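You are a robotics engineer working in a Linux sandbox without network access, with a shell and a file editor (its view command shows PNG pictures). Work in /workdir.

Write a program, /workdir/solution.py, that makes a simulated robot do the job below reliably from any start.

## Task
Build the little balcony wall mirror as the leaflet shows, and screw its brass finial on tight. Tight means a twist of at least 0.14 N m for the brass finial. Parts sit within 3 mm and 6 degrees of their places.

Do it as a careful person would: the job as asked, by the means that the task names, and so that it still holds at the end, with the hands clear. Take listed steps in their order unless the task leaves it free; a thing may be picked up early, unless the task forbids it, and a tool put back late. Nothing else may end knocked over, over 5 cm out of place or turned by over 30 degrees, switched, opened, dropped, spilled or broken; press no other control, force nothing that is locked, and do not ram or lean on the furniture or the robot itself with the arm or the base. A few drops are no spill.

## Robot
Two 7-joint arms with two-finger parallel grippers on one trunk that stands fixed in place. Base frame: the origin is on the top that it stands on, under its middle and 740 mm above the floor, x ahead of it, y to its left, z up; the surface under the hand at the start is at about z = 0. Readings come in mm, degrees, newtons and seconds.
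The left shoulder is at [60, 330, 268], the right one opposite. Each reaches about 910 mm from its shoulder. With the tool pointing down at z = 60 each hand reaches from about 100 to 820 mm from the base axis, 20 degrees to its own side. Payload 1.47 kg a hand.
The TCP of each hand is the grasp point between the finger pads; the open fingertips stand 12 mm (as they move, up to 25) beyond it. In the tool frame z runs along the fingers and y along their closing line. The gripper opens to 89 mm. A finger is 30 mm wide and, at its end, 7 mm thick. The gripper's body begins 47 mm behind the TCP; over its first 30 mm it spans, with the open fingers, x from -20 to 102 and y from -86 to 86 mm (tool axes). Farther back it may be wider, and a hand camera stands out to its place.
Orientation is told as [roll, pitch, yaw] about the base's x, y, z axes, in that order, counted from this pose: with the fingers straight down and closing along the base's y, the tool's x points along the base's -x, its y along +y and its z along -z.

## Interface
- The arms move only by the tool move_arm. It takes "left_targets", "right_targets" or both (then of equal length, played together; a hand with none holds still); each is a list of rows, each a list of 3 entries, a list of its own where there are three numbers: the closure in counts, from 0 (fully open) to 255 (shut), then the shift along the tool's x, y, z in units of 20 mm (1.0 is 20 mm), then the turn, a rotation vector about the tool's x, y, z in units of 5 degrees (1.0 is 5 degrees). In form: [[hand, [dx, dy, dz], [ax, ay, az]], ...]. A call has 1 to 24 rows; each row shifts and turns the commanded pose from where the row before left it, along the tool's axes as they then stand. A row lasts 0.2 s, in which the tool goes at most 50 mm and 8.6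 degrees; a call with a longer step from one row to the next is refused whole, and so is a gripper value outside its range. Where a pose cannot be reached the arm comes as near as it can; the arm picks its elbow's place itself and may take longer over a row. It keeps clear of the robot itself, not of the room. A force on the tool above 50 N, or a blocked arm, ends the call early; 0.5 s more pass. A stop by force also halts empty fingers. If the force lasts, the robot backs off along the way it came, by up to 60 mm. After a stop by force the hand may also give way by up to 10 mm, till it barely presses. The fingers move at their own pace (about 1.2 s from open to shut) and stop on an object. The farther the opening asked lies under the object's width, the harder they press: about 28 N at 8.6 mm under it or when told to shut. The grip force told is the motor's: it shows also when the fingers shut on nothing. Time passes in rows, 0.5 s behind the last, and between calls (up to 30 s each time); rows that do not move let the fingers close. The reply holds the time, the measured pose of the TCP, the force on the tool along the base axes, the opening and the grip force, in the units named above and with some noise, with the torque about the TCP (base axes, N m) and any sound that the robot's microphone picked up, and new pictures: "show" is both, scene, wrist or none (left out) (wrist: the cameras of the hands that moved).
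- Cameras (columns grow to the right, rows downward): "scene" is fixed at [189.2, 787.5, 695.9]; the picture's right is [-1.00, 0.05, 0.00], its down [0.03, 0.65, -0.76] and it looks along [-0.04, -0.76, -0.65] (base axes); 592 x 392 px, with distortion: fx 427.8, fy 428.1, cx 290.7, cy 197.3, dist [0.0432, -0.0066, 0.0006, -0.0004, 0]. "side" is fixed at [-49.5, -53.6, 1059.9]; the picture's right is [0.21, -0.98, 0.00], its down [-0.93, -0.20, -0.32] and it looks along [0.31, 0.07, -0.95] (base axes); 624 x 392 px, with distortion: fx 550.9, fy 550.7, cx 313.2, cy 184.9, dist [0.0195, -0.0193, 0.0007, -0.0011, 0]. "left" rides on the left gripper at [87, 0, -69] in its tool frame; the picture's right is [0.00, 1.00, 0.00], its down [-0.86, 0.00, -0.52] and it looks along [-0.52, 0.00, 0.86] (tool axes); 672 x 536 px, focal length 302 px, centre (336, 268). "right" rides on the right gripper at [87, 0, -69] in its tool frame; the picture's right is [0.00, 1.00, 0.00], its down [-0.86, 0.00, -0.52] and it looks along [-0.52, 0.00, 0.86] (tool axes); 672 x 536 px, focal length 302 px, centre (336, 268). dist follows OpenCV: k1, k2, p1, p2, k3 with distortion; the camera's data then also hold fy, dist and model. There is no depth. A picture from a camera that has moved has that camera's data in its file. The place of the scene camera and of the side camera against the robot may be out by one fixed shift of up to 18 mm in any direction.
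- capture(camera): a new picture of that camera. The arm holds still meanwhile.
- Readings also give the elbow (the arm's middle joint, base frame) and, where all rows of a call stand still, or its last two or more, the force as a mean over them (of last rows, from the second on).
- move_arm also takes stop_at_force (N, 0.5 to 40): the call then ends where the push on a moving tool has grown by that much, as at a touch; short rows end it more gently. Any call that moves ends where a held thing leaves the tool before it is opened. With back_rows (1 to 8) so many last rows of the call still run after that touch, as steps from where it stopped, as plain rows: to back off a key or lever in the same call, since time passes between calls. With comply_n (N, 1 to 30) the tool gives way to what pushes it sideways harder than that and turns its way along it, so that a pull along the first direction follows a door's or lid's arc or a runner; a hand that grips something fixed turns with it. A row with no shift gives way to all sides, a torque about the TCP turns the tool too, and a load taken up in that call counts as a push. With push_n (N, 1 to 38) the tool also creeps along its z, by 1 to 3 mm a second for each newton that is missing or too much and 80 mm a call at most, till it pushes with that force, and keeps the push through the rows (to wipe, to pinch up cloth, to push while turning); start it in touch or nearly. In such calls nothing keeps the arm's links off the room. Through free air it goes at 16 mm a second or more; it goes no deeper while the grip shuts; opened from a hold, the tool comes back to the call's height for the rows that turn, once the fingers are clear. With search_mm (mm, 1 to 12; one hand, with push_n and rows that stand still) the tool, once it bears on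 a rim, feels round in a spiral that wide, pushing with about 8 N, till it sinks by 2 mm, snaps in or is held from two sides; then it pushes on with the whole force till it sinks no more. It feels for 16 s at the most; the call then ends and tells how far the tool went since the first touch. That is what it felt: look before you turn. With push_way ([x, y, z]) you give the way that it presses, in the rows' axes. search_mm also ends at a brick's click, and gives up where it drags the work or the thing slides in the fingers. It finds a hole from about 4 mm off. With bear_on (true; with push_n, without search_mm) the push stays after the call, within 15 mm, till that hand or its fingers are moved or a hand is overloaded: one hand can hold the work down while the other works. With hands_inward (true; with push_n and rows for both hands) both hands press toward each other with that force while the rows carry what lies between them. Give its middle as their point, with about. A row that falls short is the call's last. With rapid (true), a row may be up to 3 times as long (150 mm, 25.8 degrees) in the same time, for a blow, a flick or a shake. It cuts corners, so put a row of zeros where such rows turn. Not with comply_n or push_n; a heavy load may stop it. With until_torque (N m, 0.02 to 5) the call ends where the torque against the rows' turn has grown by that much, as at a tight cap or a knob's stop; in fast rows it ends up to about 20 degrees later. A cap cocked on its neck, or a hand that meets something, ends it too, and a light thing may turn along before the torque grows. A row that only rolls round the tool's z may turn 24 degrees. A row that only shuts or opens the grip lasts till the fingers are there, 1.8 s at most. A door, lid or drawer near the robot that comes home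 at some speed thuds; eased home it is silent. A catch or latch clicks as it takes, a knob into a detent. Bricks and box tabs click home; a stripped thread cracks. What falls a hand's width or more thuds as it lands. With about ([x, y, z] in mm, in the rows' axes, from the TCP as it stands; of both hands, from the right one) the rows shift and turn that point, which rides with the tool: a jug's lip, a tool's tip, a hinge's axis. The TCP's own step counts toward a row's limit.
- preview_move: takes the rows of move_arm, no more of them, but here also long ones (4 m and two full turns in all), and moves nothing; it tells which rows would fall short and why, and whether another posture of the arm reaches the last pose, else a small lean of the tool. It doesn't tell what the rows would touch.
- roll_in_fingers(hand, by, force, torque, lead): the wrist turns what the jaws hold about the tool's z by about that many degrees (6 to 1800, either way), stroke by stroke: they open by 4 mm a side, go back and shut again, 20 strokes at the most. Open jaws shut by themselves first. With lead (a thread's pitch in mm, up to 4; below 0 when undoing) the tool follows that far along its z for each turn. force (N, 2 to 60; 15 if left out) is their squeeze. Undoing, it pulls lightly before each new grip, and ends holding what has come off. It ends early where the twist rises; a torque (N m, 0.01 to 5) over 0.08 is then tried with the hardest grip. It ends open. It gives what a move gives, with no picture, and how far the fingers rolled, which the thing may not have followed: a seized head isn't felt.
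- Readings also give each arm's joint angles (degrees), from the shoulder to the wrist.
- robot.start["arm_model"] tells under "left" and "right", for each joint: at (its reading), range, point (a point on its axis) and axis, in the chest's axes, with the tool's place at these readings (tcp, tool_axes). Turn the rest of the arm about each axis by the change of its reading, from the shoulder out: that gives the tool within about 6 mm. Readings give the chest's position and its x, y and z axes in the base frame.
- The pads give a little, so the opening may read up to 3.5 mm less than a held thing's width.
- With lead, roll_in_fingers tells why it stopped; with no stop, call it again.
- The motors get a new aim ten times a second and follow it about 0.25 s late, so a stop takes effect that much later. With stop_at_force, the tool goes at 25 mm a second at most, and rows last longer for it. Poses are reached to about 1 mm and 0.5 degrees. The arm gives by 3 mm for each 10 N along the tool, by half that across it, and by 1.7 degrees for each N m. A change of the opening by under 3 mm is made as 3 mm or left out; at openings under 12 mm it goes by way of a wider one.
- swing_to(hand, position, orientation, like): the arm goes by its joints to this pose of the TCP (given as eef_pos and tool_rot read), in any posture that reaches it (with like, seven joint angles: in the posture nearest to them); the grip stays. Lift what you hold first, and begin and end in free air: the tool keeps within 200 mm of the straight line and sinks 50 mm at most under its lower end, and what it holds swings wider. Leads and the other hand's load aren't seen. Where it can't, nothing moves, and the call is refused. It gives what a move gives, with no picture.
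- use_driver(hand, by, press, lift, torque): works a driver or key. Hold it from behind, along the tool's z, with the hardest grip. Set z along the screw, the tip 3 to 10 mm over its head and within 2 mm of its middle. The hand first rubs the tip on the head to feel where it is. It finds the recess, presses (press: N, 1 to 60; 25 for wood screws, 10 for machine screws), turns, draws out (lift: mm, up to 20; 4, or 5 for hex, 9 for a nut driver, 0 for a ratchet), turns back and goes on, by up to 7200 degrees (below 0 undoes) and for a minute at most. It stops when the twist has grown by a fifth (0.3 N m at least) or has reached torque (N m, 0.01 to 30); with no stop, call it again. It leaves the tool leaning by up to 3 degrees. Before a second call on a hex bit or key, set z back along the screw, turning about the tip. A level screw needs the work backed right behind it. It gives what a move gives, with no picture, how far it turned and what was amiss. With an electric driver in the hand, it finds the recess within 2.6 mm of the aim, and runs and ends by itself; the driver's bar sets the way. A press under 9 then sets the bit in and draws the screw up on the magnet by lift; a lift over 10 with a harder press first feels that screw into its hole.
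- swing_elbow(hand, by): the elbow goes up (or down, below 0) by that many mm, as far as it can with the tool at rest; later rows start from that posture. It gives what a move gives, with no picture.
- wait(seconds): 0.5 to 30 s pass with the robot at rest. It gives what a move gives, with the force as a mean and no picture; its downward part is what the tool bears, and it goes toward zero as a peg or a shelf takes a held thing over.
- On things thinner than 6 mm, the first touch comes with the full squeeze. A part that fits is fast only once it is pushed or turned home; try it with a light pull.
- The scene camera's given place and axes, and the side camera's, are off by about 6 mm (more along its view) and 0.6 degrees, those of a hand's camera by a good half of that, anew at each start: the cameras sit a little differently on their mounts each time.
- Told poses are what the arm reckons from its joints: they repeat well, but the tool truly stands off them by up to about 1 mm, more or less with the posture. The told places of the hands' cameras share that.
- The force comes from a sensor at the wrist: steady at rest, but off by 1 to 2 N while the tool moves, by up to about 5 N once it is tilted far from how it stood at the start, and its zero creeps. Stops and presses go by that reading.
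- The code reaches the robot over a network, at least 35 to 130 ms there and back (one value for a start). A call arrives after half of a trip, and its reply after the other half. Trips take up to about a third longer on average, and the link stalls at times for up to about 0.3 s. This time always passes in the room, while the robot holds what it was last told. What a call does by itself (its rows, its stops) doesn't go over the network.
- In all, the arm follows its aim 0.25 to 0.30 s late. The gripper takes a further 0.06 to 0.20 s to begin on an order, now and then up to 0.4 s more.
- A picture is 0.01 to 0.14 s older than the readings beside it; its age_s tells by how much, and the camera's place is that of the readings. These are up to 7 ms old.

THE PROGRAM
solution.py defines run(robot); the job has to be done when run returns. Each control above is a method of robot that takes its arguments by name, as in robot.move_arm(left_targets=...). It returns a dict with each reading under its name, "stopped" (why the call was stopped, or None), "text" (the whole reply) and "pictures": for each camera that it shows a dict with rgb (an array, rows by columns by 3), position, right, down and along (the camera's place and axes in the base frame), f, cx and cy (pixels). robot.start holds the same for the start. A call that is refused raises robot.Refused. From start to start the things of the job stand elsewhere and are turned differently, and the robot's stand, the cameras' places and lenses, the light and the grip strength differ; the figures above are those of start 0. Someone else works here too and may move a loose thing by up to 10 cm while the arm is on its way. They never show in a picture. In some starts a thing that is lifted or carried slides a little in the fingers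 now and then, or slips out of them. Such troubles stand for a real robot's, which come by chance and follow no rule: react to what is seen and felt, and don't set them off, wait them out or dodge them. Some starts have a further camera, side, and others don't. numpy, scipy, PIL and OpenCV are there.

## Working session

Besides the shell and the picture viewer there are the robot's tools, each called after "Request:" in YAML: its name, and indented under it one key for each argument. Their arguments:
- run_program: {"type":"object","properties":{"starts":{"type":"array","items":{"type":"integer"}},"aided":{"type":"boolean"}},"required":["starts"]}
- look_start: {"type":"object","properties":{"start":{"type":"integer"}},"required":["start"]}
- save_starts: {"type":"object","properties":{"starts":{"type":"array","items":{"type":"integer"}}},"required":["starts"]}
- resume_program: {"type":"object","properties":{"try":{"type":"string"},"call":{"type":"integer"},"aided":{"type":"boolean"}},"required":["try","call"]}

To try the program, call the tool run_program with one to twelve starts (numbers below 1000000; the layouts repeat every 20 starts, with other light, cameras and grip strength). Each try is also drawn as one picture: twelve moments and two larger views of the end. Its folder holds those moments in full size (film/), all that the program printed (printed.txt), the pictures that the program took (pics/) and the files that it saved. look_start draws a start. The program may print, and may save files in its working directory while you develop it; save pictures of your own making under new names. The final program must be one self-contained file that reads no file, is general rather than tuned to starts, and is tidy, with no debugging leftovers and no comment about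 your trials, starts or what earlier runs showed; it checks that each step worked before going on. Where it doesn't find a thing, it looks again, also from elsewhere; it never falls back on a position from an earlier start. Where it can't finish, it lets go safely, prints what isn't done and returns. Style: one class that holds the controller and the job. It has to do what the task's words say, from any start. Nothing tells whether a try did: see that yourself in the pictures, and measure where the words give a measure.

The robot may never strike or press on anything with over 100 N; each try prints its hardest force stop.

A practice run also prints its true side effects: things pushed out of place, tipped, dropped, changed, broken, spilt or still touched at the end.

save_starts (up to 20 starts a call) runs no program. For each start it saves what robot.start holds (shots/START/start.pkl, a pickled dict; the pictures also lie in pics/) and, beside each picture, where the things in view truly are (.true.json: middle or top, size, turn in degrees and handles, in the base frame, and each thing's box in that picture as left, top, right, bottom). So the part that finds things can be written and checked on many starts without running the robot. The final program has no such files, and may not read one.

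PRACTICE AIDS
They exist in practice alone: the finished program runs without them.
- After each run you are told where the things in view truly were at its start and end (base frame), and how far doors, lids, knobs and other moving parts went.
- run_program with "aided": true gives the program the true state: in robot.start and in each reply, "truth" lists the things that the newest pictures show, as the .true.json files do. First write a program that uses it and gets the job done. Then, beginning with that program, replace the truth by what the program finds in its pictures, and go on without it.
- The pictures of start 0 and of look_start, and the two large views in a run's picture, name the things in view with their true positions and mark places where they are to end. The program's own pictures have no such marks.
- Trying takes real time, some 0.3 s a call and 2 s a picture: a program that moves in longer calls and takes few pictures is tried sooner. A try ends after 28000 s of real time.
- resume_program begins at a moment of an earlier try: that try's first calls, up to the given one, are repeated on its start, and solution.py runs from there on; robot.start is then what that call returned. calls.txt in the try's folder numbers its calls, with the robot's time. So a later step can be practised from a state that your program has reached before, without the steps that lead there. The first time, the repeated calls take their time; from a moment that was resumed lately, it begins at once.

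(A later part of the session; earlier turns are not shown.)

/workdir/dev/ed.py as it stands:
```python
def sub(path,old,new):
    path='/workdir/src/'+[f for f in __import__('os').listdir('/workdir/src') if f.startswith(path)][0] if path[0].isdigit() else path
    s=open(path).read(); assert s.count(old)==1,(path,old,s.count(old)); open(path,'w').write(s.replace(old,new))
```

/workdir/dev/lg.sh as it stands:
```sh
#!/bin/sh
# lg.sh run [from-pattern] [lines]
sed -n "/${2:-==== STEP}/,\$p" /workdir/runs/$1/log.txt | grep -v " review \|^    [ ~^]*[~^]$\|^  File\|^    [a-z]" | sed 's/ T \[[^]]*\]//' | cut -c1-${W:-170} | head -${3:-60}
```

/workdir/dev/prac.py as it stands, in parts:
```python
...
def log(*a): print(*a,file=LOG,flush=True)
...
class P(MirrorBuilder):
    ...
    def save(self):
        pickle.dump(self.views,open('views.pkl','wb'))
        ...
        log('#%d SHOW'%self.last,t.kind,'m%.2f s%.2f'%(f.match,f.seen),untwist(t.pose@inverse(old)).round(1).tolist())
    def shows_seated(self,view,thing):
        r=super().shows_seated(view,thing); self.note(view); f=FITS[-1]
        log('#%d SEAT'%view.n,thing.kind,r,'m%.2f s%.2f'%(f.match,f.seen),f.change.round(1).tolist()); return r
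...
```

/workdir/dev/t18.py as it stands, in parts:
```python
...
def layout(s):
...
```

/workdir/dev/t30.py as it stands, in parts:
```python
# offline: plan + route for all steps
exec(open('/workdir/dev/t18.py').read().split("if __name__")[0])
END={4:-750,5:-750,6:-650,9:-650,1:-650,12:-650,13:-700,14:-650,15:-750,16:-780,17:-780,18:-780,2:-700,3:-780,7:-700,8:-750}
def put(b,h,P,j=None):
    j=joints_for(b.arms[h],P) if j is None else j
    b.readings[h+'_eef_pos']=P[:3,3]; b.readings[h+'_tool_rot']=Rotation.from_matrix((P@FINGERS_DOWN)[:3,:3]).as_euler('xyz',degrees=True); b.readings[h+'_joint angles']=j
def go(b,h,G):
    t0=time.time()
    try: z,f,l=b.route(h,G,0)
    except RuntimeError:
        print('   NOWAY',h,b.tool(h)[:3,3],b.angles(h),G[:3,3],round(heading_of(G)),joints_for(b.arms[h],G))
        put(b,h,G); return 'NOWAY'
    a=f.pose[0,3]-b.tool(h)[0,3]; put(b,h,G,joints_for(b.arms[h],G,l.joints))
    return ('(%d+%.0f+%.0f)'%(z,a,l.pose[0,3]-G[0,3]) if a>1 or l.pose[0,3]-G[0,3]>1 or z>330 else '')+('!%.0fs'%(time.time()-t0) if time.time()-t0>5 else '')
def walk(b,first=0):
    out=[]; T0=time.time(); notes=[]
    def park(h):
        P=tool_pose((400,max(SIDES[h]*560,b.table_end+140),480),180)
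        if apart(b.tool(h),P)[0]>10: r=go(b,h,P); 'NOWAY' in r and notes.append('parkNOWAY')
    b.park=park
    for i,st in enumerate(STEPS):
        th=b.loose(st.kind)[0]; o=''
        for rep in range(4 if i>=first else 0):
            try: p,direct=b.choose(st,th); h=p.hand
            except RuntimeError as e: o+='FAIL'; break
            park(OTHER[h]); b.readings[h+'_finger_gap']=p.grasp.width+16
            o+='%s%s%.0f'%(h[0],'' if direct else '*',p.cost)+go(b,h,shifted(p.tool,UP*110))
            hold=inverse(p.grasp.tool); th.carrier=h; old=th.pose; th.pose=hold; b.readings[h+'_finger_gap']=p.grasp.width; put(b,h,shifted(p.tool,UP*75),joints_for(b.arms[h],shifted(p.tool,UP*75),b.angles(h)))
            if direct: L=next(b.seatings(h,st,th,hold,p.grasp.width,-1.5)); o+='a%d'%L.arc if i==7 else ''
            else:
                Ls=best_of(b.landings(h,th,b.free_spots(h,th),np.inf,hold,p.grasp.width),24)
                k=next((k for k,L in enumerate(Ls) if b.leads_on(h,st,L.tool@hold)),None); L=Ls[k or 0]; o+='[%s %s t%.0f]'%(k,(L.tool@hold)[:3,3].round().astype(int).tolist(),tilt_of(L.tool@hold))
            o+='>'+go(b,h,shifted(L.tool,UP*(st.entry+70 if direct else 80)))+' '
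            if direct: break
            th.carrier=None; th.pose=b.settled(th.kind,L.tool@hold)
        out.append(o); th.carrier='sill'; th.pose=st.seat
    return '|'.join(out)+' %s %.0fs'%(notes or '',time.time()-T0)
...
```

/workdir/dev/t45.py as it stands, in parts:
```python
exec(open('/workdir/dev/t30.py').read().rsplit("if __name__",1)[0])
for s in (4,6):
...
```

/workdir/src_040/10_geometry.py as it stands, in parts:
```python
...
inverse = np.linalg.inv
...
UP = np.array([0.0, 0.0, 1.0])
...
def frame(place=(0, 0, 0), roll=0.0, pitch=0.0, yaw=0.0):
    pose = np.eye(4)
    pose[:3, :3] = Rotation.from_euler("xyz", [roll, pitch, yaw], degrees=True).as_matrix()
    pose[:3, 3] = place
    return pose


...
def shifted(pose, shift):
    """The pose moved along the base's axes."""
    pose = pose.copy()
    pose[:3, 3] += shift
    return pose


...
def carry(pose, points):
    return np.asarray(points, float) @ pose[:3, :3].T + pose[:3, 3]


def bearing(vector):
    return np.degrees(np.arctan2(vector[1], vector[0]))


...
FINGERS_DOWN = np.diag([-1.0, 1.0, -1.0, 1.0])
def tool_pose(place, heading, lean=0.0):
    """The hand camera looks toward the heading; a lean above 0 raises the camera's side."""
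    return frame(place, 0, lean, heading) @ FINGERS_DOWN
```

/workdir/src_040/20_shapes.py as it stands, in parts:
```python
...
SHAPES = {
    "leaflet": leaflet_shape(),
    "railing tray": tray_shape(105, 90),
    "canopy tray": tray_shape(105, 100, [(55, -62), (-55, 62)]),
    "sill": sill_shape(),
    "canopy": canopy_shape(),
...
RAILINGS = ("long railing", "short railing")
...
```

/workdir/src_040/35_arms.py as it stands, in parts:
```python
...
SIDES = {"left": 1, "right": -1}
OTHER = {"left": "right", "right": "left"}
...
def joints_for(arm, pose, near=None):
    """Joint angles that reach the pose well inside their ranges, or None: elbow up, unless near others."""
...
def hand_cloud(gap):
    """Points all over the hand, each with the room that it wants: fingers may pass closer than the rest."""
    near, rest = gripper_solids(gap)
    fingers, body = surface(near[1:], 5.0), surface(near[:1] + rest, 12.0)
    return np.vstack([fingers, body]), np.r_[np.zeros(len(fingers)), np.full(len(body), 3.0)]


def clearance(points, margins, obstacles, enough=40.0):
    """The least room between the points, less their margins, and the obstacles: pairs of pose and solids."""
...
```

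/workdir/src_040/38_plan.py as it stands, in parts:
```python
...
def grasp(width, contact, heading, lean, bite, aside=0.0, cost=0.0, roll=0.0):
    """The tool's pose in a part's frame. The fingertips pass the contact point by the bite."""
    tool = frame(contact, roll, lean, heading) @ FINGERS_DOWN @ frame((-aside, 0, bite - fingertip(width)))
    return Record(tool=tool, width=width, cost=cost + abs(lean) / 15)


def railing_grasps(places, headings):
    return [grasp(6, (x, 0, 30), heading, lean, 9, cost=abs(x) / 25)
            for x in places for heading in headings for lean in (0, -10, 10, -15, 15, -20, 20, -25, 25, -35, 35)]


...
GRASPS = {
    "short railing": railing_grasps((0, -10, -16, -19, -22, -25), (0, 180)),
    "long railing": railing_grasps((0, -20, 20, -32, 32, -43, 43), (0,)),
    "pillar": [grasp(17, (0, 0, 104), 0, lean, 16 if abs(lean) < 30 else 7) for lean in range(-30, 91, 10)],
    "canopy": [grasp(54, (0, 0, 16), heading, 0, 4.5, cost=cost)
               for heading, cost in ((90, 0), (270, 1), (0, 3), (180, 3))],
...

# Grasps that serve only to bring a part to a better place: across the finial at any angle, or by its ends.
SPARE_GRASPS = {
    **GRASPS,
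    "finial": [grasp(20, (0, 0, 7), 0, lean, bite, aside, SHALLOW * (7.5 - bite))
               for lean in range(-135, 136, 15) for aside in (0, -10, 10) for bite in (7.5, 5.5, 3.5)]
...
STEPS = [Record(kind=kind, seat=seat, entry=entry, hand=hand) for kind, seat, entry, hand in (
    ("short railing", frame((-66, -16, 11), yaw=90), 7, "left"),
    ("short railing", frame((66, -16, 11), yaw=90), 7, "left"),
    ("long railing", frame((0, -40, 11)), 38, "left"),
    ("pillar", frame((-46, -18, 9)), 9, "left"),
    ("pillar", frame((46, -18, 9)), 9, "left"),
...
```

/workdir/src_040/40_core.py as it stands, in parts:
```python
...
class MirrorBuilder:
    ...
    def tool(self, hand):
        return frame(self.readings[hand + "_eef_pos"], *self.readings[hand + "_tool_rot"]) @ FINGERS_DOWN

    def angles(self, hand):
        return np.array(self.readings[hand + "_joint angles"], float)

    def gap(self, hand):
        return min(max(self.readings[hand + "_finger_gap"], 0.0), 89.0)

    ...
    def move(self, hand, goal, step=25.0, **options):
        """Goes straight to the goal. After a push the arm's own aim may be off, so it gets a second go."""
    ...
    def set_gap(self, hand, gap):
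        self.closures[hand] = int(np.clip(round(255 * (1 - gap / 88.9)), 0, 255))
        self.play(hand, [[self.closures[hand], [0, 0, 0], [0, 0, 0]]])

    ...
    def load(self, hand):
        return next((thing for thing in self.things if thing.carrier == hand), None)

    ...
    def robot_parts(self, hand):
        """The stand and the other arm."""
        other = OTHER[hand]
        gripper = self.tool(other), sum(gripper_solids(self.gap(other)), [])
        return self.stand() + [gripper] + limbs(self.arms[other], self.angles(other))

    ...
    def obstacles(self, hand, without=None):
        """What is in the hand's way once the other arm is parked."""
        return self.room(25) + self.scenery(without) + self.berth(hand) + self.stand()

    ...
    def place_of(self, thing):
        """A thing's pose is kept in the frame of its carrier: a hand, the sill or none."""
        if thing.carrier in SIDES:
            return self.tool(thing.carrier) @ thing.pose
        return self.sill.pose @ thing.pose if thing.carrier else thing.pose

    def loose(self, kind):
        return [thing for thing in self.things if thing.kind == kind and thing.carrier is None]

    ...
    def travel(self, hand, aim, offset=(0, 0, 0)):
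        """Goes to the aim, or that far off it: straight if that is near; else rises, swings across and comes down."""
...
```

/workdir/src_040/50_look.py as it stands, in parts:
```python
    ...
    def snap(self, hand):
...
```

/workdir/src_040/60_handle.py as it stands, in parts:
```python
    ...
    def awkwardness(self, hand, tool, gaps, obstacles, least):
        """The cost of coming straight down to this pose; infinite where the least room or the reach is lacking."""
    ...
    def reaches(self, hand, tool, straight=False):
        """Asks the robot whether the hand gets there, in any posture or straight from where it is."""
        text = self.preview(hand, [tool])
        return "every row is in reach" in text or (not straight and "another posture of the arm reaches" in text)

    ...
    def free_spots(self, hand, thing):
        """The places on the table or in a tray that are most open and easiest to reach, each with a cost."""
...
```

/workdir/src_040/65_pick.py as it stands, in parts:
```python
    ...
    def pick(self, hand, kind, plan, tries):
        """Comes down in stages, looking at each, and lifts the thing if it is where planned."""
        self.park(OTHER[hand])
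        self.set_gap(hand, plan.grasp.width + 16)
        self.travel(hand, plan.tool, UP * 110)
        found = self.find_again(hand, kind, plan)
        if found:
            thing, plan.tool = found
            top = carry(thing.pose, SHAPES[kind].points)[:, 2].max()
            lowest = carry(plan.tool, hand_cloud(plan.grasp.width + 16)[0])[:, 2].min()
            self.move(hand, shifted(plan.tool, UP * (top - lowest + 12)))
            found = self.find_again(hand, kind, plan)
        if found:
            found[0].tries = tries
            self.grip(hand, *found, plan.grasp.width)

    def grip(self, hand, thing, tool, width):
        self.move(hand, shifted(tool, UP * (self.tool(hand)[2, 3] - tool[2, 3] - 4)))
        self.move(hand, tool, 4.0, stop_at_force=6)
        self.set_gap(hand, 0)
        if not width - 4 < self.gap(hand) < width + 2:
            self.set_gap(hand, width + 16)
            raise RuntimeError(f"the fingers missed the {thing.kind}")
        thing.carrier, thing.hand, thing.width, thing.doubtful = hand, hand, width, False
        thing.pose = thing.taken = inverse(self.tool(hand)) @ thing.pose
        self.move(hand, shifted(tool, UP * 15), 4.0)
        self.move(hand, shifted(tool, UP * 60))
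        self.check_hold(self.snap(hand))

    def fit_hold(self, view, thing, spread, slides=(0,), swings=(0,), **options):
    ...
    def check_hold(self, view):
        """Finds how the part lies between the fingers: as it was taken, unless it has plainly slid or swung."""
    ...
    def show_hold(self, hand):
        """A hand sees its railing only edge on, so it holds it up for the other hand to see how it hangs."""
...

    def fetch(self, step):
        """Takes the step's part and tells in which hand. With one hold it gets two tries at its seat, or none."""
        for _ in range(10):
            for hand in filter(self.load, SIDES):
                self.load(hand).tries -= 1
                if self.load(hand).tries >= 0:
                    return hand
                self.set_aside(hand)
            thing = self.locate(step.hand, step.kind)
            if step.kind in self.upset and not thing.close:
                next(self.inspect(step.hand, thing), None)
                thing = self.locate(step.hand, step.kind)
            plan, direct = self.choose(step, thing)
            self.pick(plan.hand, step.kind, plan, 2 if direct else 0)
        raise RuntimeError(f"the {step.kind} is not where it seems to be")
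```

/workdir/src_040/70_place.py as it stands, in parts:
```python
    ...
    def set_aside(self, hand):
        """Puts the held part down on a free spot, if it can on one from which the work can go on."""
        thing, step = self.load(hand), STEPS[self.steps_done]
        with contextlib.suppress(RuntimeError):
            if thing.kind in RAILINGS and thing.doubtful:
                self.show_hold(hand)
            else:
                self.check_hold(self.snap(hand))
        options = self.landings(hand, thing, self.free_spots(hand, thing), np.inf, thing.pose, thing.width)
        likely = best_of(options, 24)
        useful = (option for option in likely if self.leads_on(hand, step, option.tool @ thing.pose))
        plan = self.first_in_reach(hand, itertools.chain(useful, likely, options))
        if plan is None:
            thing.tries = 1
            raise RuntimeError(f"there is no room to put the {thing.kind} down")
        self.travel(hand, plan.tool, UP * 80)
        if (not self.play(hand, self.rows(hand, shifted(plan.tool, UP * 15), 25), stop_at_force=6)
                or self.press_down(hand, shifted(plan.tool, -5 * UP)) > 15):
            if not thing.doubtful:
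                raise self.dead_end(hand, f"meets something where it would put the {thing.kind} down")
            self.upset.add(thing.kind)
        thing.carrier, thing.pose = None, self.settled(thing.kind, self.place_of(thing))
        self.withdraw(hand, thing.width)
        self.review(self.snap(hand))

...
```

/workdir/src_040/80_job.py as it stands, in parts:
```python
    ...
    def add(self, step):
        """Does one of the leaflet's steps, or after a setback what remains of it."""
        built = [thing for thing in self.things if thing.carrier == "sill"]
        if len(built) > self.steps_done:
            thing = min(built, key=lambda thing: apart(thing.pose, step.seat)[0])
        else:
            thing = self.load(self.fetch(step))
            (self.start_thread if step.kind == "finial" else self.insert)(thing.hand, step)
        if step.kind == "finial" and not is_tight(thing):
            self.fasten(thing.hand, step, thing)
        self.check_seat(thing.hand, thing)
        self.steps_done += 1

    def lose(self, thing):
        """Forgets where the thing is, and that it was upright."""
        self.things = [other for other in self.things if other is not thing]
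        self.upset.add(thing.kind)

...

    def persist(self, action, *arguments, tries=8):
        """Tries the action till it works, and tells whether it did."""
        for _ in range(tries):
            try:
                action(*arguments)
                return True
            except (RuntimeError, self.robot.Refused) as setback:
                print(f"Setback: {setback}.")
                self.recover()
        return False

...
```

```bash
cd /workdir; python3 dev/tq.py 040; cat dev/tq.py; for s in 60 64; do echo == $s; W=150 dev/lg.sh 040_start$s "STEP 0" 200 | sed '/STEP 2/,$d' | grep -v "sill True" | awk '/PRESS/{n++; if(n>7&&n%6)next} !/PRESS/{n=0} {print}' | head -64; done
```

```text
60 strokes 12 peak 0.19 33 free 5 first 11 then 45 slip -42 est 0.12
61 strokes 18 peak 0.16 99 free 2 first 6 then 165 slip -142 est 0.15
62 strokes 11 peak 0.21 12 free 2 first 6 then 36 slip -3 est 0.18
63 strokes 11 peak 0.21 6 free 0 first 4 then 60 slip -32 est 0.14
64 strokes 12 peak 0.18 57 free 5 first 11 then 72 slip -50 est 0.19
65 strokes 11 peak 0.23 15 free 1 first 5 then 60 slip -26 est 0.18
66 strokes 12 peak 0.18 39 free 3 first 8 then 60 slip -51 est 0.11
67 strokes 11 peak 0.24 9 free 3 first 6 then 45 slip -19 est 0.16
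68 strokes 13 peak 0.17 54 free 3 first 6 then 102 slip -71 est 0.17
69 strokes 12 peak 0.19 33 free 3 first 10 then 48 slip -46 est 0.11
70 strokes 12 peak 0.19 33 free 3 first 6 then 72 slip -43 est 0.17
71 strokes 13 peak 0.17 69 free 1 first 17 then 72 slip -76 est 0.16
# tq.py batch: true turn beyond first contact in the last strokes
import sys,re,glob
for run in sorted(glob.glob('/workdir/runs/%s_*'%sys.argv[1]),key=lambda r:int(r.split('start')[1])):
    L=[l for l in open(run+'/log.txt') if l.startswith('TORQUE')]
    if len(L)<3: continue
    rel=[re.search(r'rel (-?\d+)',l) for l in L]
    steps=lambda l:[(int(x.split(':')[0]) if ':' in x else 15,int(x.split(':')[-1])) for x in l.split(' F ')[1].split()[2:-1]]
    k=next((i for i in range(len(L)) if float(L[i].split()[1])>0.075),len(L)-1)
    S=sum((steps(l) for l in L[k:]),[]); base=sorted(t for a,t in steps(L[k-1]))[len(steps(L[k-1]))//2]
    S=S or [(0,0)]; c=next((i for i,(a,t) in enumerate(S) if t>=base+3),0); tot=sum(a for a,t in S); after=sum(a for a,t in S[c+1:])
    true=(int(rel[-1][1])-int(rel[k-1][1])-tot+180)%360-180 if rel[-1] and rel[k-1] else None
    print(run.split('start')[1],'strokes',len(L),'peak',*L[-1].split()[1:3],'free',base,'first',S[c][1],'then',after,'slip',true,'est %.2f'%(S[c][1]/100+0.0037*(after+(true or 0))))
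== 60
==== STEP 0 short railing t72
plan left seat short railing [261.8 286.6   5. ] y-91.2 t0.2 0.7s 4 previews cost 5.7 tool [262.4 315.5  50.2] hd -91 lean -15 local [-29.1   0.   45.
#50 hold short railing m0.62 s1.00 m0.72 s1.00  [-1.5, 0.2, 0.6, -0.2, 4.6, 0.1] gap 6.0
#56 hold short railing m0.72 s1.00 m0.87 s1.00  [-0.9, 0.1, 0.7, 0.1, 2.9, -0.3] gap 6.0
#59 hold short railing m0.97 s1.00 m0.97 s1.00  [-0.1, 0.0, 0.1, -0.1, 0.2, 0.1] gap 6.0
PRESS short railing short 2.9 at [363.0, -42.9, 63.4] F [-0.6, 0.2, 1.2] #63
PRESS short railing short 3.2 at [362.2, -43.7, 63.7] F [-0.5, 0.3, 1.0] #66
PRESS short railing short 3.1 at [361.4, -43.9, 63.6] F [-0.4, 0.2, 0.9] #69
PRESS short railing short 3.3 at [362.3, -43.3, 63.8] F [-0.4, 0.3, 1.2] #72
PRESS short railing short 3.3 at [362.6, -43.3, 63.8] F [-0.5, 0.1, 0.6] #75
PRESS short railing short 3.1 at [361.2, -43.6, 63.6] F [-0.5, 0.1, 0.7] #78
#79 hold short railing m0.96 s0.94 m0.95 s0.94  [0.1, -0.0, -0.1, -0.1, 0.0, -0.0] gap 6.0
PRESS short railing short 3.1 at [362.6, -43.3, 63.6] F [-0.5, 0.2, 0.8] #82
PRESS short railing short 3.1 at [363.1, -43.2, 63.6] F [-0.6, 0.3, 0.9] #85
PRESS short railing short 3.1 at [361.5, -44.6, 63.6] F [-0.7, 0.2, 0.5] #88
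PRESS short railing short 3.1 at [362.2, -42.8, 63.6] F [-0.4, -0.1, 0.9] #91
PRESS short railing short 3.0 at [363.0, -44.2, 63.5] F [-0.9, 0.6, 0.7] #94
PRESS short railing short 3.1 at [361.5, -43.1, 63.6] F [-0.5, 0.1, 0.8] #97
PRESS short railing short 3.1 at [361.5, -43.9, 63.6] F [-1.0, 0.3, 0.7] #100
PRESS short railing short 3.1 at [360.6, -43.8, 63.6] F [-0.9, 0.1, 0.8] #115
#116 hold short railing m0.97 s0.94 m0.97 s0.94  [-0.0, 0.0, -0.0, -0.1, -0.0, 0.0] gap 6.0
PRESS short railing short 3.0 at [361.6, -43.9, 63.5] F [-0.7, 0.2, 0.7] #119
PRESS short railing short 2.9 at [363.8, -42.8, 63.4] F [-0.9, 0.1, 1.0] #122
PRESS short railing short 3.1 at [361.1, -43.6, 63.6] F [-0.8, 0.3, 1.0] #125
PRESS short railing short 3.1 at [362.6, -42.9, 63.6] F [-0.8, 0.0, 0.7] #128
PRESS short railing short 3.1 at [362.9, -43.7, 63.6] F [-0.6, 0.1, 0.9] #131
PRESS short railing short 3.0 at [361.1, -43.4, 63.5] F [-0.9, -0.2, 1.1] #134
PRESS short railing short 3.1 at [361.8, -43.9, 63.6] F [-0.7, 0.3, 0.9] #137
PRESS short railing short 3.0 at [363.9, -42.6, 63.5] F [-0.4, 0.1, 1.2] #152
#153 hold short railing m0.95 s0.94 m0.95 s0.94  [-0.0, 0.0, -0.0, 0.1, 0.0, -0.0] gap 6.0
PRESS short railing short 3.1 at [363.9, -42.8, 63.6] F [-0.8, 0.0, 0.9] #156
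PRESS short railing short 3.1 at [360.8, -43.3, 63.6] F [-0.5, 0.9, 1.1] #159
PRESS short railing short 3.1 at [361.0, -44.4, 63.6] F [-0.8, 0.4, 0.9] #162
PRESS short railing short 3.2 at [363.5, -43.0, 63.7] F [-0.6, -0.1, 0.7] #165
PRESS short railing short 2.9 at [361.0, -44.1, 63.4] F [-1.1, 0.2, 0.8] #168
PRESS short railing short 3.0 at [363.2, -42.3, 63.5] F [-0.7, -0.2, 0.9] #171
PRESS short railing short 3.2 at [363.7, -43.9, 63.7] F [-1.0, 0.6, 0.6] #174
PRESS short railing short 2.9 at [361.5, -42.3, 63.4] F [-0.4, -0.1, 0.8] #189
#190 hold short railing m0.93 s0.94 m0.93 s0.94  [-0.0, 0.0, -0.0, -0.0, 0.0, 0.0] gap 6.0
PRESS short railing short 3.1 at [362.8, -45.1, 63.6] F [-1.1, 0.7, 0.8] #193
PRESS short railing short 3.1 at [362.0, -42.4, 63.6] F [-0.5, -0.4, 0.7] #196
PRESS short railing short 3.1 at [363.3, -43.6, 63.6] F [-0.7, 0.0, 0.9] #199
PRESS short railing short 3.2 at [361.4, -42.9, 63.7] F [-0.7, -0.5, 1.3] #202
PRESS short railing short 3.0 at [362.2, -44.3, 63.5] F [-0.7, 0.5, 1.0] #205
PRESS short railing short 3.2 at [363.9, -42.7, 63.7] F [-0.3, 0.0, 0.8] #208
PRESS short railing short 3.1 at [364.3, -42.9, 63.6] F [-0.7, 0.3, 0.8] #211
SETBACK #214 RuntimeError: the short railing does not go into its slot | add add insert wedge_in
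==== STEP 0 short railing t278
#221 hold short railing m0.84 s1.00 m0.84 s1.00  [-0.0, -0.0, 0.0, 0.1, 0.1, -0.1] gap 6.0
#224 hold short railing m0.93 s1.00 m0.93 s1.00  [0.0, 0.1, -0.0, -0.0, -0.1, 0.2] gap 6.0
PRESS short railing short 3.0 at [361.9, -43.4, 63.4] F [-1.0, 0.0, 1.0] #228
PRESS short railing short 2.9 at [362.5, -43.3, 63.3] F [-0.7, 0.0, 0.7] #231
PRESS short railing short 3.1 at [362.2, -43.3, 63.5] F [-0.8, 0.3, 0.8] #234
PRESS short railing short 3.1 at [361.9, -42.9, 63.5] F [-0.2, 0.3, 0.7] #237
PRESS short railing short 3.2 at [362.7, -43.4, 63.6] F [-0.9, 0.3, 0.6] #240
PRESS short railing short 3.1 at [362.0, -42.9, 63.5] F [-0.5, 0.1, 0.5] #243
#244 hold short railing m0.96 s0.94 m0.96 s0.94  [-0.1, -0.1, 0.0, 0.0, 0.0, -0.1] gap 6.0
PRESS short railing short 3.1 at [362.3, -43.5, 63.5] F [-0.8, 0.1, 0.6] #247
PRESS short railing short 3.1 at [362.2, -43.0, 63.5] F [-0.1, 0.4, 0.8] #250
PRESS short railing short 3.1 at [361.4, -43.5, 63.5] F [-0.7, 0.3, 0.4] #253
PRESS short railing short 3.2 at [362.6, -42.0, 63.6] F [-0.7, -0.1, 0.7] #256
PRESS short railing short 3.1 at [363.0, -43.6, 63.5] F [-0.7, 0.2, 0.5] #259
PRESS short railing short 3.1 at [361.2, -43.1, 63.5] F [-0.6, -0.1, 0.7] #262
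PRESS short railing short 3.2 at [361.0, -44.2, 63.6] F [-0.8, 0.5, 0.6] #265
== 64
==== STEP 0 short railing t64
plan left seat short railing [309.8 227.9   4.8] y-91.2 t0.3 1.5s 4 previews cost 7.1 tool [310.2 256.8  50. ] hd -91 lean -15 local [-29.1   0.   45.
#52 hold short railing m0.98 s1.00 m0.99 s1.00  [-0.5, 0.4, -0.5, -0.1, -0.0, 0.4] gap 6.0
#58 hold short railing m0.83 s1.00 m0.93 s1.00  [-0.4, -0.1, 2.6, -0.0, -1.4, -0.1] gap 6.0
#61 hold short railing m0.91 s1.00 m0.92 s1.00  [0.2, 0.0, 0.0, -0.1, -0.3, 0.1] gap 6.0
PRESS short railing short 0.6 at [229.6, 80.4, 63.1] F [0.0, -0.4, 0.4] #65
PRESS short railing short 1.7 at [230.6, 80.0, 63.0] F [0.6, 0.1, 0.5] #67
PRESS short railing short 1.7 at [226.0, 82.3, 63.0] F [0.4, -0.1, 0.4] #70
PRESS short railing short 1.7 at [225.5, 81.7, 63.0] F [0.2, 0.4, 1.0] #73
PRESS short railing short 1.6 at [226.2, 80.7, 62.9] F [0.1, 0.6, 3.1] #76
SETBACK #77 RuntimeError: the short railing does not go into its slot | add add insert wedge_in
==== STEP 0 short railing t121
#84 hold short railing m0.81 s1.00 m0.87 s1.00  [-0.1, -0.1, -0.4, -0.0, -0.5, -0.0] gap 6.0
#87 hold short railing m0.90 s1.00 m0.89 s1.00  [0.4, 0.0, 0.2, -0.0, -0.5, 0.0] gap 6.0
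PRESS short railing short 0.7 at [230.1, 80.0, 63.4] F [0.0, -0.1, -0.3] #91
PRESS short railing short 1.6 at [228.6, 81.3, 63.0] F [0.0, -0.1, -0.1] #93
PRESS short railing short 1.4 at [229.4, 80.0, 62.8] F [0.6, 0.7, 2.8] #96
PRESS short railing short 1.4 at [227.1, 82.0, 62.8] F [0.2, -0.2, 3.2] #99
PRESS short railing short 1.6 at [225.9, 83.0, 63.0] F [-0.6, -0.1, 4.1] #102
SETBACK #103 RuntimeError: the short railing does not go into its slot | add add insert wedge_in
==== STEP 0 short railing t146
#109 SHOW short railing m0.53 s0.65 [-1.9, -0.1, -1.7, 0.1, 8.4, -0.2]
leads_on True [340. 530.   0.] y149.9 t0.0 0.0s
PRESS short railing short 5.2 at [366.4, 514.2, 45.7] F [0.5, -0.2, 1.0] #116
plan left seat short railing [310.  325.1   5.9] y-91.1 t0.1 0.1s 4 previews cost 5.0 tool [310.4 350.2  51.5] hd -91 lean -0 local [-25.    0.   45.7
#137 hold short railing m0.94 s1.00 m0.94 s1.00  [-0.1, -0.7, -0.0, -0.1, 0.2, -0.0] gap 6.0
#143 hold short railing m0.78 s1.00 m0.84 s1.00  [0.2, 0.0, 0.4, 0.1, 0.8, -0.0] gap 6.0
#146 hold short railing m0.83 s1.00 m0.86 s1.00  [-0.2, -0.0, -0.1, 0.0, 0.5, 0.0] gap 6.0
PRESS short railing short 3.1 at [233.8, 77.5, 64.9] F [0.4, 0.1, 0.5] #150
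PRESS short railing short 3.2 at [232.8, 77.1, 65.0] F [0.2, -0.1, -0.1] #153
PRESS short railing short 3.3 at [233.8, 77.4, 65.1] F [0.2, 0.1, 0.6] #156
PRESS short railing short 0.3 at [233.1, 77.8, 62.1] F [0.1, 0.0, 0.2] #159
PRESS short railing short -0.3 at [233.5, 77.4, 59.9] F [0.8, -0.3, 0.0] #161
PRESS short railing short 5.5 at [234.5, 76.9, 58.2] F [0.2, 0.9, 1.0] #162
#163 hold short railing m0.76 s0.90 m0.86 s0.90  [-0.4, 0.0, -0.4, 0.0, 0.7, -0.0] gap 6.0
#167 SEAT short railing True m0.99 s0.90 [0.1, -0.2, 0.4, -0.1, 0.2, -0.1, 0.2]
STASH 1 call 167
==== STEP 1 short railing t223
plan left seat short railing [340.6 529.1   0.2] y149.3 t0.1 0.7s 4 previews cost 4.8 tool [357.2 519.2  45.7] hd -211 lean 10 local [-19.3   0.   45.
#184 hold short railing m0.80 s1.00 m0.80 s1.00  [0.0, -0.5, -0.1, -0.1, 0.3, 0.1] gap 6.0
#191 hold short railing m0.71 s1.00 m0.86 s1.00  [-1.2, 0.1, 0.2, -0.0, 5.4, -0.0] gap 6.0
#194 hold short railing m0.87 s1.00 m0.87 s1.00  [-0.0, -0.1, 0.0, -0.1, 0.0, 0.0] gap 6.0
PRESS short railing short 0.6 at [181.9, -44.0, 61.1] F [0.4, -0.1, 0.1] #198
PRESS short railing short -0.4 at [182.1, -44.3, 58.3] F [0.8, 0.3, 0.0] #200
PRESS short railing short 5.8 at [182.3, -44.6, 57.0] F [0.8, 0.3, 0.4] #201
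#202 hold short railing m0.86 s0.90 m0.85 s0.90  [0.1, -0.0, -0.0, -0.0, -0.1, -0.0] gap 6.0
#206 SEAT short railing True m0.93 s0.90 [-0.0, -0.1, -0.6, 0.5, 0.4, 0.0, 0.3]
STASH 2 call 206
```

```bash
cd /workdir && for s in 65 68 70; do echo == $s; grep -v " review \|sill True\|^  File\|^    " runs/040_start$s/log.txt | grep -B7 -A7 SETBACK | sed 's/ T \[[^]]*\]//' | cut -c1-250 | head -36; done
```

```text
== 65
STASH 1 call 72
==== STEP 1 short railing t111
plan left seat short railing [277.3 271.4   5.4] y-85.7 t0.2 1.3s 4 previews cost 14.5 tool [275.2 299.2  50.7] hd -86 lean -10 local [-27.7   0.   45.4]
plan right seat short railing [277.3 271.4   5.4] y-85.7 t0.2 1.3s 5 previews cost 14.8 tool [275.2 299.2  50.7] hd -86 lean -10 local [-27.7   0.   45.4]
#94 hold short railing m0.96 s1.00 m0.96 s1.00  [0.5, -0.3, 0.0, 0.3, -0.7, 0.3] gap 6.0
#100 hold short railing m0.92 s1.00 m0.90 s1.00  [0.1, -0.0, -0.0, -0.1, 0.1, 0.0] gap 6.0
#103 hold short railing m0.94 s1.00 m0.94 s1.00  [0.0, -0.0, -0.1, -0.1, -0.1, -0.0] gap 6.0
SETBACK #104 RuntimeError: the left hand cannot come down to the seat of the short railing | add add insert line_up
==== STEP 1 short railing t146
SETBACK #105 RuntimeError: the left hand finds no way to the seat of the short railing | add add insert line_up
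==== STEP 1 short railing t150
#110 SHOW short railing m0.58 s0.64 [0.2, 0.2, -1.7, -0.1, 0.2, -0.3]
leads_on True [320. 560.   0.] y150.1 t0.0 0.1s
PRESS short railing short 6.9 at [344.4, 546.8, 45.3] F [-0.6, 0.0, 1.0] #117
plan left seat short railing [320.  560.6  -0.3] y150.1 t0.3 0.1s 4 previews cost 4.2 tool [328.8 555.4  45.3] hd -210 lean -0 local [-10.    0.   45.7]
plan left seat short railing [320.6 560.3   0.3] y-29.7 t0.1 0.1s 4 previews cost 4.3 tool [312.  565.3  46. ] hd -30 lean 0 local [-10.    0.   45.7]
plan left seat short railing [320.5 560.4  -0.1] y149.9 t0.1 0.1s 4 previews cost 4.2 tool [329.1 555.4  45.6] hd -210 lean -0 local [-10.    0.   45.7]
== 68
plan left seat short railing [215.6 324.6   5.1] y-90.0 t0.0 1.5s 0 previews None
plan right seat short railing [215.6 324.6   5.1] y-90.0 t0.0 0.5s 0 previews None
plan left land short railing [215.6 324.6   5.1] y-90.0 t0.0 2.1s 4 previews cost 7.5 tool [215.6 331.3  49.3] hd -90 lean -25 local [-6.6  0.  44.2]
plan left seat short railing [216.2 324.1   4.3] y-90.0 t0.2 1.6s 0 previews None
plan right seat short railing [216.2 324.1   4.3] y-90.0 t0.2 0.6s 0 previews None
plan left land short railing [216.2 324.1   4.3] y-90.0 t0.2 2.1s 4 previews cost 8.7 tool [216.2 340.9  48.5] hd -90 lean -25 local [-16.6   0.   44.2]
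   #145 t193 move_arm {'stop_at_force': 6} -> [216.  340.8  73.5] F [-0.1  1.2  0. ] gap 22.0 | None | left hand out of reach, approached as far as the arm can: row 3 (row 3: the arm would meet the robot's body; short by 4.0 mm and 0.0 degrees) head 
SETBACK #145 RuntimeError: the left hand falls short | add add fetch pick grip move play
==== STEP 1 short railing t197
plan left seat short railing [216.1 324.5   4.7] y-89.9 t0.0 1.4s 0 previews None
plan right seat short railing [216.1 324.5   4.7] y-89.9 t0.0 0.5s 0 previews None
plan left land short railing [216.1 324.5   4.7] y-89.9 t0.0 2.0s 4 previews cost 9.5 tool [216.  333.4  47.6] hd -90 lean -35 local [-9.   0.  42.8]
#163 hold short railing m0.96 s1.00 m0.87 s1.00  [-0.7, -0.0, -0.3, -0.0, 0.7, 0.0] gap 5.9
#164 hold short railing m0.96 s1.00 m0.87 s1.00  [-0.0, -0.0, -0.0, -0.0, 0.0, 0.0] gap 5.9
leads_on True [340. 540.   0.] y120.3 t0.1 0.6s
== 70
#73 SEAT short railing True m0.99 s0.90 [0.0, -0.1, 0.3, 0.3, 0.0, -0.1, 0.3]
STASH 1 call 73
==== STEP 1 short railing t116
plan left seat short railing [280.7 384.4   5.4] y-78.5 t0.0 0.2s 4 previews cost 5.0 tool [275.7 408.9  51.1] hd -79 lean -0 local [-25.    0.   45.7]
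plan left seat short railing [281.8 383.5   5.1] y-78.4 t0.1 0.3s 4 previews cost 4.8 tool [278.  401.8  50.6] hd -78 lean -10 local [-18.7   0.   45.4]
#100 hold short railing m0.35 s1.00 m0.41 s1.00  [0.1, -0.1, 0.1, 0.2, 0.0, -0.1] gap 6.1
#106 hold short railing m0.35 s1.00 m0.37 s1.00  [-0.0, 0.0, 0.0, -0.0, -0.0, -0.0] gap 6.1
SETBACK #106 RuntimeError: the short railing lies in the fingers in no known way | add add insert line_up check_hold check_hold
==== STEP 1 short railing t148
#111 SHOW short railing m0.39 s0.65 [-6.1, -0.2, 9.9, -0.2, 23.4, 0.0]
leads_on True [359.9 130.    0. ] y90.2 t0.2 0.1s
PRESS short railing short 5.6 at [360.1, 100.8, 50.5] F [-0.5, 0.3, 0.1] #118
plan left seat short railing [360.2 128.2   0.3] y90.6 t0.3 0.1s 4 previews cost 3.1 tool [360.1 118.1  45.9] hd -269 lean -0 local [-10.    0.   45.7]
#139 hold short railing m0.84 s1.00 m0.84 s1.00  [0.1, 0.6, -0.1, 0.1, -0.1, 0.2] gap 6.1
#145 hold short railing m0.81 s1.00 m0.84 s1.00  [-0.1, -0.1, 0.0, -0.2, 0.4, -0.1] gap 6.1
--
plan left land finial [383.  104.9   9.7] y0.7 t90.0 1.8s 4 previews cost 18.6 tool [400.  105.1  27.1] hd -179 lean -0 local [17.5  0.  17. ]
plan right land finial [383.  104.9   9.7] y0.7 t90.0 2.8s 6 previews cost 22.0 tool [400.  105.1  27.1] hd -179 lean -0 local [17.5  0.  17. ]
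#394 hold finial m0.91 s1.00 m0.88 s1.00  [0.2, -0.3, 0.3, 0.0, 0.1, -0.1] gap 19.4
#395 hold finial m0.91 s1.00 m0.86 s1.00  [-0.0, 0.0, -0.0, -0.0, -0.0, -0.0] gap 19.4
leads_on True [403.7 116.7   4.5] y-120.0 t28.0 0.4s
   REFUSED swing_to it found no way there; nothing moved
   #398 t466 swing_to {} -> [392.1 124.5  75.4] F [-0.5  0.2 -0.5] gap 0.0 | stopped (left hand): the held thing left the tool; the commanded pose is now the measured one | 
SETBACK #398 RuntimeError: the left hand is stopped on its way | add add fetch set_aside travel swing swing
==== STEP 7 finial t470
plan left seat finial [359.  157.5  14.1] y-165.6 t112.0 0.0s 0 previews None
plan right seat finial [359.  157.5  14.1] y-165.6 t112.0 0.0s 0 previews None
plan left land finial [359.  157.5  14.1] y-165.6 t112.0 2.6s 7 previews cost 28.3 tool [355.5 156.1  31.4] hd -165 lean 22 local [-17.5   0.   -3. ]
plan right land finial [359.  157.5  14.1] y-165.6 t112.0 1.9s 4 previews cost 29.8 tool [355.5 156.1  31.4] hd 15 lean -22 local [17.5  0.  -3. ]
#450 hold finial m0.79 s1.00 m0.85 s1.00  [0.1, 0.4, 0.2, 0.0, -0.2, 0.2] gap 20.5
#451 hold finial m0.80 s1.00 m0.85 s1.00  [-0.0, -0.0, -0.0, -0.0, 0.0, -0.1] gap 20.5
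```

```bash
cd /workdir && python3 - <<'E'
exec(open('dev/ed.py').read())
sub('38',"""def railing_grasps(places, headings):
    return [grasp(6, (x, 0, 30), heading, lean, 9, cost=abs(x) / 25)
            for x in places for heading in headings for lean in (0, -10, 10, -15, 15, -20, 20, -25, 25, -35, 35)]
""","""# The widths of a railing between the fingers.
BY_FACES, BY_EDGES = 6, 38


def railing_grasps(places, headings):
    return [grasp(BY_FACES, (x, 0, 30), heading, lean, 9, cost=abs(x) / 25)
            for x in places for heading in headings for lean in (0, -10, 10, -15, 15, -20, 20, -25, 25, -35, 35)]


def edge_grasps(place):
    \"\"\"For a railing that lies flat: near one end, with the camera outward, so as to leave room for the other hand.\"\"\"
    return [grasp(BY_EDGES, (end * place, 0, 19), 90 + 90 * end, 0, 1.8, roll=roll)
            for end in (-1, 1) for roll in (-90, 90)]
""")
sub('38',"""# Grasps that serve only to bring a part to a better place: across the finial at any angle, or by its ends.
SPARE_GRASPS = {
    **GRASPS,
""","""# Grasps that serve only to bring a part to a better place. The finial is taken across at any angle, or by its ends.
SPARE_GRASPS = {
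    **GRASPS,
    "short railing": GRASPS["short railing"] + edge_grasps(25),
    "long railing": GRASPS["long railing"] + edge_grasps(35),
""")
sub('65',"""    def grip(self, hand, thing, tool, width):
        self.move(hand, shifted(tool, UP * (self.tool(hand)[2, 3] - tool[2, 3] - 4)))
""","""    def clasp(self, hand, thing, tool, width):
        self.move(hand, shifted(tool, UP * (self.tool(hand)[2, 3] - tool[2, 3] - 4)))
""")
sub('65',"""        thing.carrier, thing.hand, thing.width, thing.doubtful = hand, hand, width, False
        thing.pose = thing.taken = inverse(self.tool(hand)) @ thing.pose
        self.move(hand, shifted(tool, UP * 15), 4.0)
        self.move(hand, shifted(tool, UP * 60))
        self.check_hold(self.snap(hand))
""","""        thing.pose = thing.taken = inverse(self.tool(hand)) @ self.place_of(thing)
        thing.carrier, thing.hand, thing.width, thing.doubtful = hand, hand, width, False
""")
sub('65',"""            found[0].tries = tries
            self.grip(hand, *found, plan.grasp.width)
""","""            thing, tool = found
            thing.tries = tries
            self.clasp(hand, thing, tool, plan.grasp.width)
            self.move(hand, shifted(tool, UP * 15), 4.0)
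            self.move(hand, shifted(tool, UP * 60))
            self.check_hold(self.snap(hand))
""")
sub('65',"""    def fetch(self, step):
        \"\"\"Takes the step's part and tells in which hand. With one hold it gets two tries at its seat, or none.\"\"\"
        for _ in range(10):
            for hand in filter(self.load, SIDES):
                self.load(hand).tries -= 1
                if self.load(hand).tries >= 0:
                    return hand
                self.set_aside(hand)
""","""    def hand_over(self, hand):
        \"\"\"Turns a railing that is held by its edges upright in the air, where the other hand takes it from above.\"\"\"
        thing, other = self.load(hand), OTHER[hand]
        giver = inverse(thing.pose)
        self.travel(hand, frame((380, 0, 300), yaw=-SIDES[hand] * 90 - bearing(giver[:3, 2])) @ giver)
        self.check_hold(self.snap(hand))
        taker = self.place_of(thing) @ grasp(BY_FACES, (-giver[0, 3], 0, 30), 90 - 90 * np.sign(giver[0, 3]), 0, 9).tool
        self.set_gap(other, BY_FACES + 20)
        self.travel(other, taker, UP * 60)
        with contextlib.suppress(RuntimeError):
            self.clasp(other, thing, taker, BY_FACES)
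        empty = OTHER[thing.hand]
        self.set_gap(empty, self.gap(empty) + 16)
        self.move(empty, self.tool(empty) @ frame((0, 0, -70)))
        self.park(empty)

    def fetch(self, step):
        \"\"\"Takes the step's part and gives it. With one hold it gets two tries at its seat, or none.\"\"\"
        for _ in range(10):
            for thing in filter(None, map(self.load, SIDES)):
                thing.tries -= 1
                if thing.width == BY_EDGES and not thing.doubtful:
                    self.hand_over(thing.hand)
                elif thing.width == BY_FACES and thing.doubtful:
                    with contextlib.suppress(RuntimeError):
                        self.show_hold(thing.hand)
                if thing.tries >= 0:
                    return thing
                self.set_aside(thing.hand)
""")
sub('70',"""            if thing.kind in RAILINGS and thing.doubtful:
                self.show_hold(hand)
            else:
                self.check_hold(self.snap(hand))
""","""            self.check_hold(self.snap(hand))
""")
sub('80',"thing = self.load(self.fetch(step))","thing = self.fetch(step)")
sub('80',"*arguments, tries=8)","*arguments, tries=12)")
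E
cat > dev/t47.py <<'E'
exec(open('/workdir/dev/t30.py').read().rsplit("if __name__",1)[0])
for kind in RAILINGS:
 for g in SPARE_GRASPS[kind][-4:]:
  for h in SIDES:
    b=layout(4); b.table_end=-650; o=OTHER[h]
    for x in SIDES: put(b,x,tool_pose((400,max(SIDES[x]*560,b.table_end+140),480),180))
    put(b,h,tool_pose((350,SIDES[h]*300,90),180)); b.readings[h+'_finger_gap']=38; b.readings[o+'_finger_gap']=26
    th=b.loose(kind)[0]; th.carrier=h; th.pose=inverse(g.tool); giver=g.tool
    G=frame((380, 0, 300), yaw=-SIDES[h] * 90 - bearing(giver[:3, 2])) @ giver
    r=go(b,h,G) if joints_for(b.arms[h],G) is not None else 'NOIK'
    print(kind,h,'cam x %.0f'%G[0,0],r,b.angles(h),end=' ')
    if 'NO' in r: print(); continue
    T=b.place_of(th) @ grasp(BY_FACES, (-giver[0, 3], 0, 30), 90 - 90 * np.sign(giver[0, 3]), 0, 9).tool
    pts,m=hand_cloud(26)
    print(go(b,o,shifted(T,UP*60)),'room %.0f'%clearance(carry(T,pts),m,b.robot_parts(o)),end=' ')
    put(b,o,T); put(b,h,G@frame((0,0,-70)),joints_for(b.arms[h],G@frame((0,0,-70)),b.angles(h)))
    th.carrier=o; th.pose=inverse(T)@G@th.pose
    print(go(b,h,tool_pose((400,max(SIDES[h]*560,b.table_end+140),480),180)))
print(b.arms['left'].limits)
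E
timeout 550 python3 dev/t47.py; awk 'length>120 {print FILENAME": "FNR}' src/*.py
```

```text
long railing left cam x -1  [ 50. -25. -32. 156.  96.  66. 133.] (405+0+0) room 40 
long railing right cam x 1  [ 29.  -8. -17. 143.  97.  80. -47.] (405+0+0) room 40 
long railing left cam x 1  [ 29.  -8. -17. 143.  97.  80. -47.] (405+0+0) room 40 
long railing right cam x -1  [ 50. -25. -32. 156.  96.  66. 133.] (405+0+0) room 40 
long railing left cam x -1  [ 50. -25. -32. 156.  96.  66. 133.] (405+0+0) room 40 
long railing right cam x 1  [ 29.  -8. -17. 143.  97.  80. -47.] (405+0+0) room 40 
long railing left cam x 1  [ 29.  -8. -17. 143.  97.  80. -47.] (405+0+0) room 40 
long railing right cam x -1  [ 50. -25. -32. 156.  96.  66. 133.] (405+0+0) room 40 
short railing left cam x -1  [ 48. -23. -31. 154.  96.  69. 133.] (405+0+0) room 20 
short railing right cam x 1  [ 31. -10. -19. 145.  97.  79. -47.] (405+0+0) room 20 
short railing left cam x 1  [ 31. -10. -19. 145.  97.  79. -47.] (405+0+0) room 20 
short railing right cam x -1  [ 48. -23. -31. 154.  96.  69. 133.] (405+0+0) room 20 
short railing left cam x -1  [ 48. -23. -31. 154.  96.  69. 133.] (405+0+0) room 20 
short railing right cam x 1  [ 31. -10. -19. 145.  97.  79. -47.] (405+0+0) room 20 
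short railing left cam x 1  [ 31. -10. -19. 145.  97.  79. -47.] (405+0+0) room 20 
short railing right cam x -1  [ 48. -23. -31. 154.  96.  69. 133.] (405+0+0) room 20 
[[-175.  175.]
 [-116.  118.]
 [-175.  175.]
 [  -3.  181.]
 [-175.  175.]
 [ -95.  178.]
 [-175.  175.]]
```

```bash
cd /workdir && sed -i 's/frame((380, 0, 300), yaw=-SIDES\[hand\] \* 90/frame((430, 0, 300), yaw=-SIDES[hand] * 90/' src/65_pick.py && cat > dev/run_t.py <<'E'
def topple(b,step,rng):
    th=b.fetch(step); h=th.hand
    spots=b.free_spots(h,th)
    for _ in range(60):
        spot=spots[rng.integers(len(spots))][1]
        T=frame(spot+UP*62,roll=rng.choice([-24,24]),yaw=rng.uniform(0,360))@FINGERS_DOWN
        T=shifted(T,np.r_[(spot-carry(T@th.pose,SHAPES[th.kind].middle))[:2],6-carry(T@th.pose,SHAPES[th.kind].points)[:,2].min()+spot[2]])
        if b.awkwardness(h,T,(6,40),b.obstacles(h,th),3)<9 and b.reaches(h,T): break
    b.travel(h,T,UP*80); b.move(h,T,stop_at_force=6); b.set_gap(h,45); b.move(h,shifted(T,UP*80),8.0); b.lose(th); log('TOPPLED',spot)
def run(robot):
    b=P(robot); rng=np.random.default_rng(int(abs(robot.start['left_eef_pos'][0])*10))
    try:
        for h in ('right','left'): b.persist(b.survey,h)
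        for i in range(3):
            if i: b.persist(topple,b,STEPS[i],rng,tries=2)
            if not b.persist(b.add,STEPS[i],tries=4): break
    except Exception: log(traceback.format_exc()); print('CRASH',traceback.format_exc()[-200:])
    b.save()
E
python3 - <<'E'
s=open('/workdir/dev/prac.py').read()
if 'def hand_over' not in s:
    s=s.replace("    def shows_seated(self","""    def hand_over(self,hand):
        t=self.load(hand); log('#%d HANDOVER'%self.n,hand); super().hand_over(hand); log('#%d HANDED'%self.n,t.hand,t.width)
    def shows_seated(self""",1)
    open('/workdir/dev/prac.py','w').write(s)
E
./mk.sh run_t
```

```text
2018 solution.py
```

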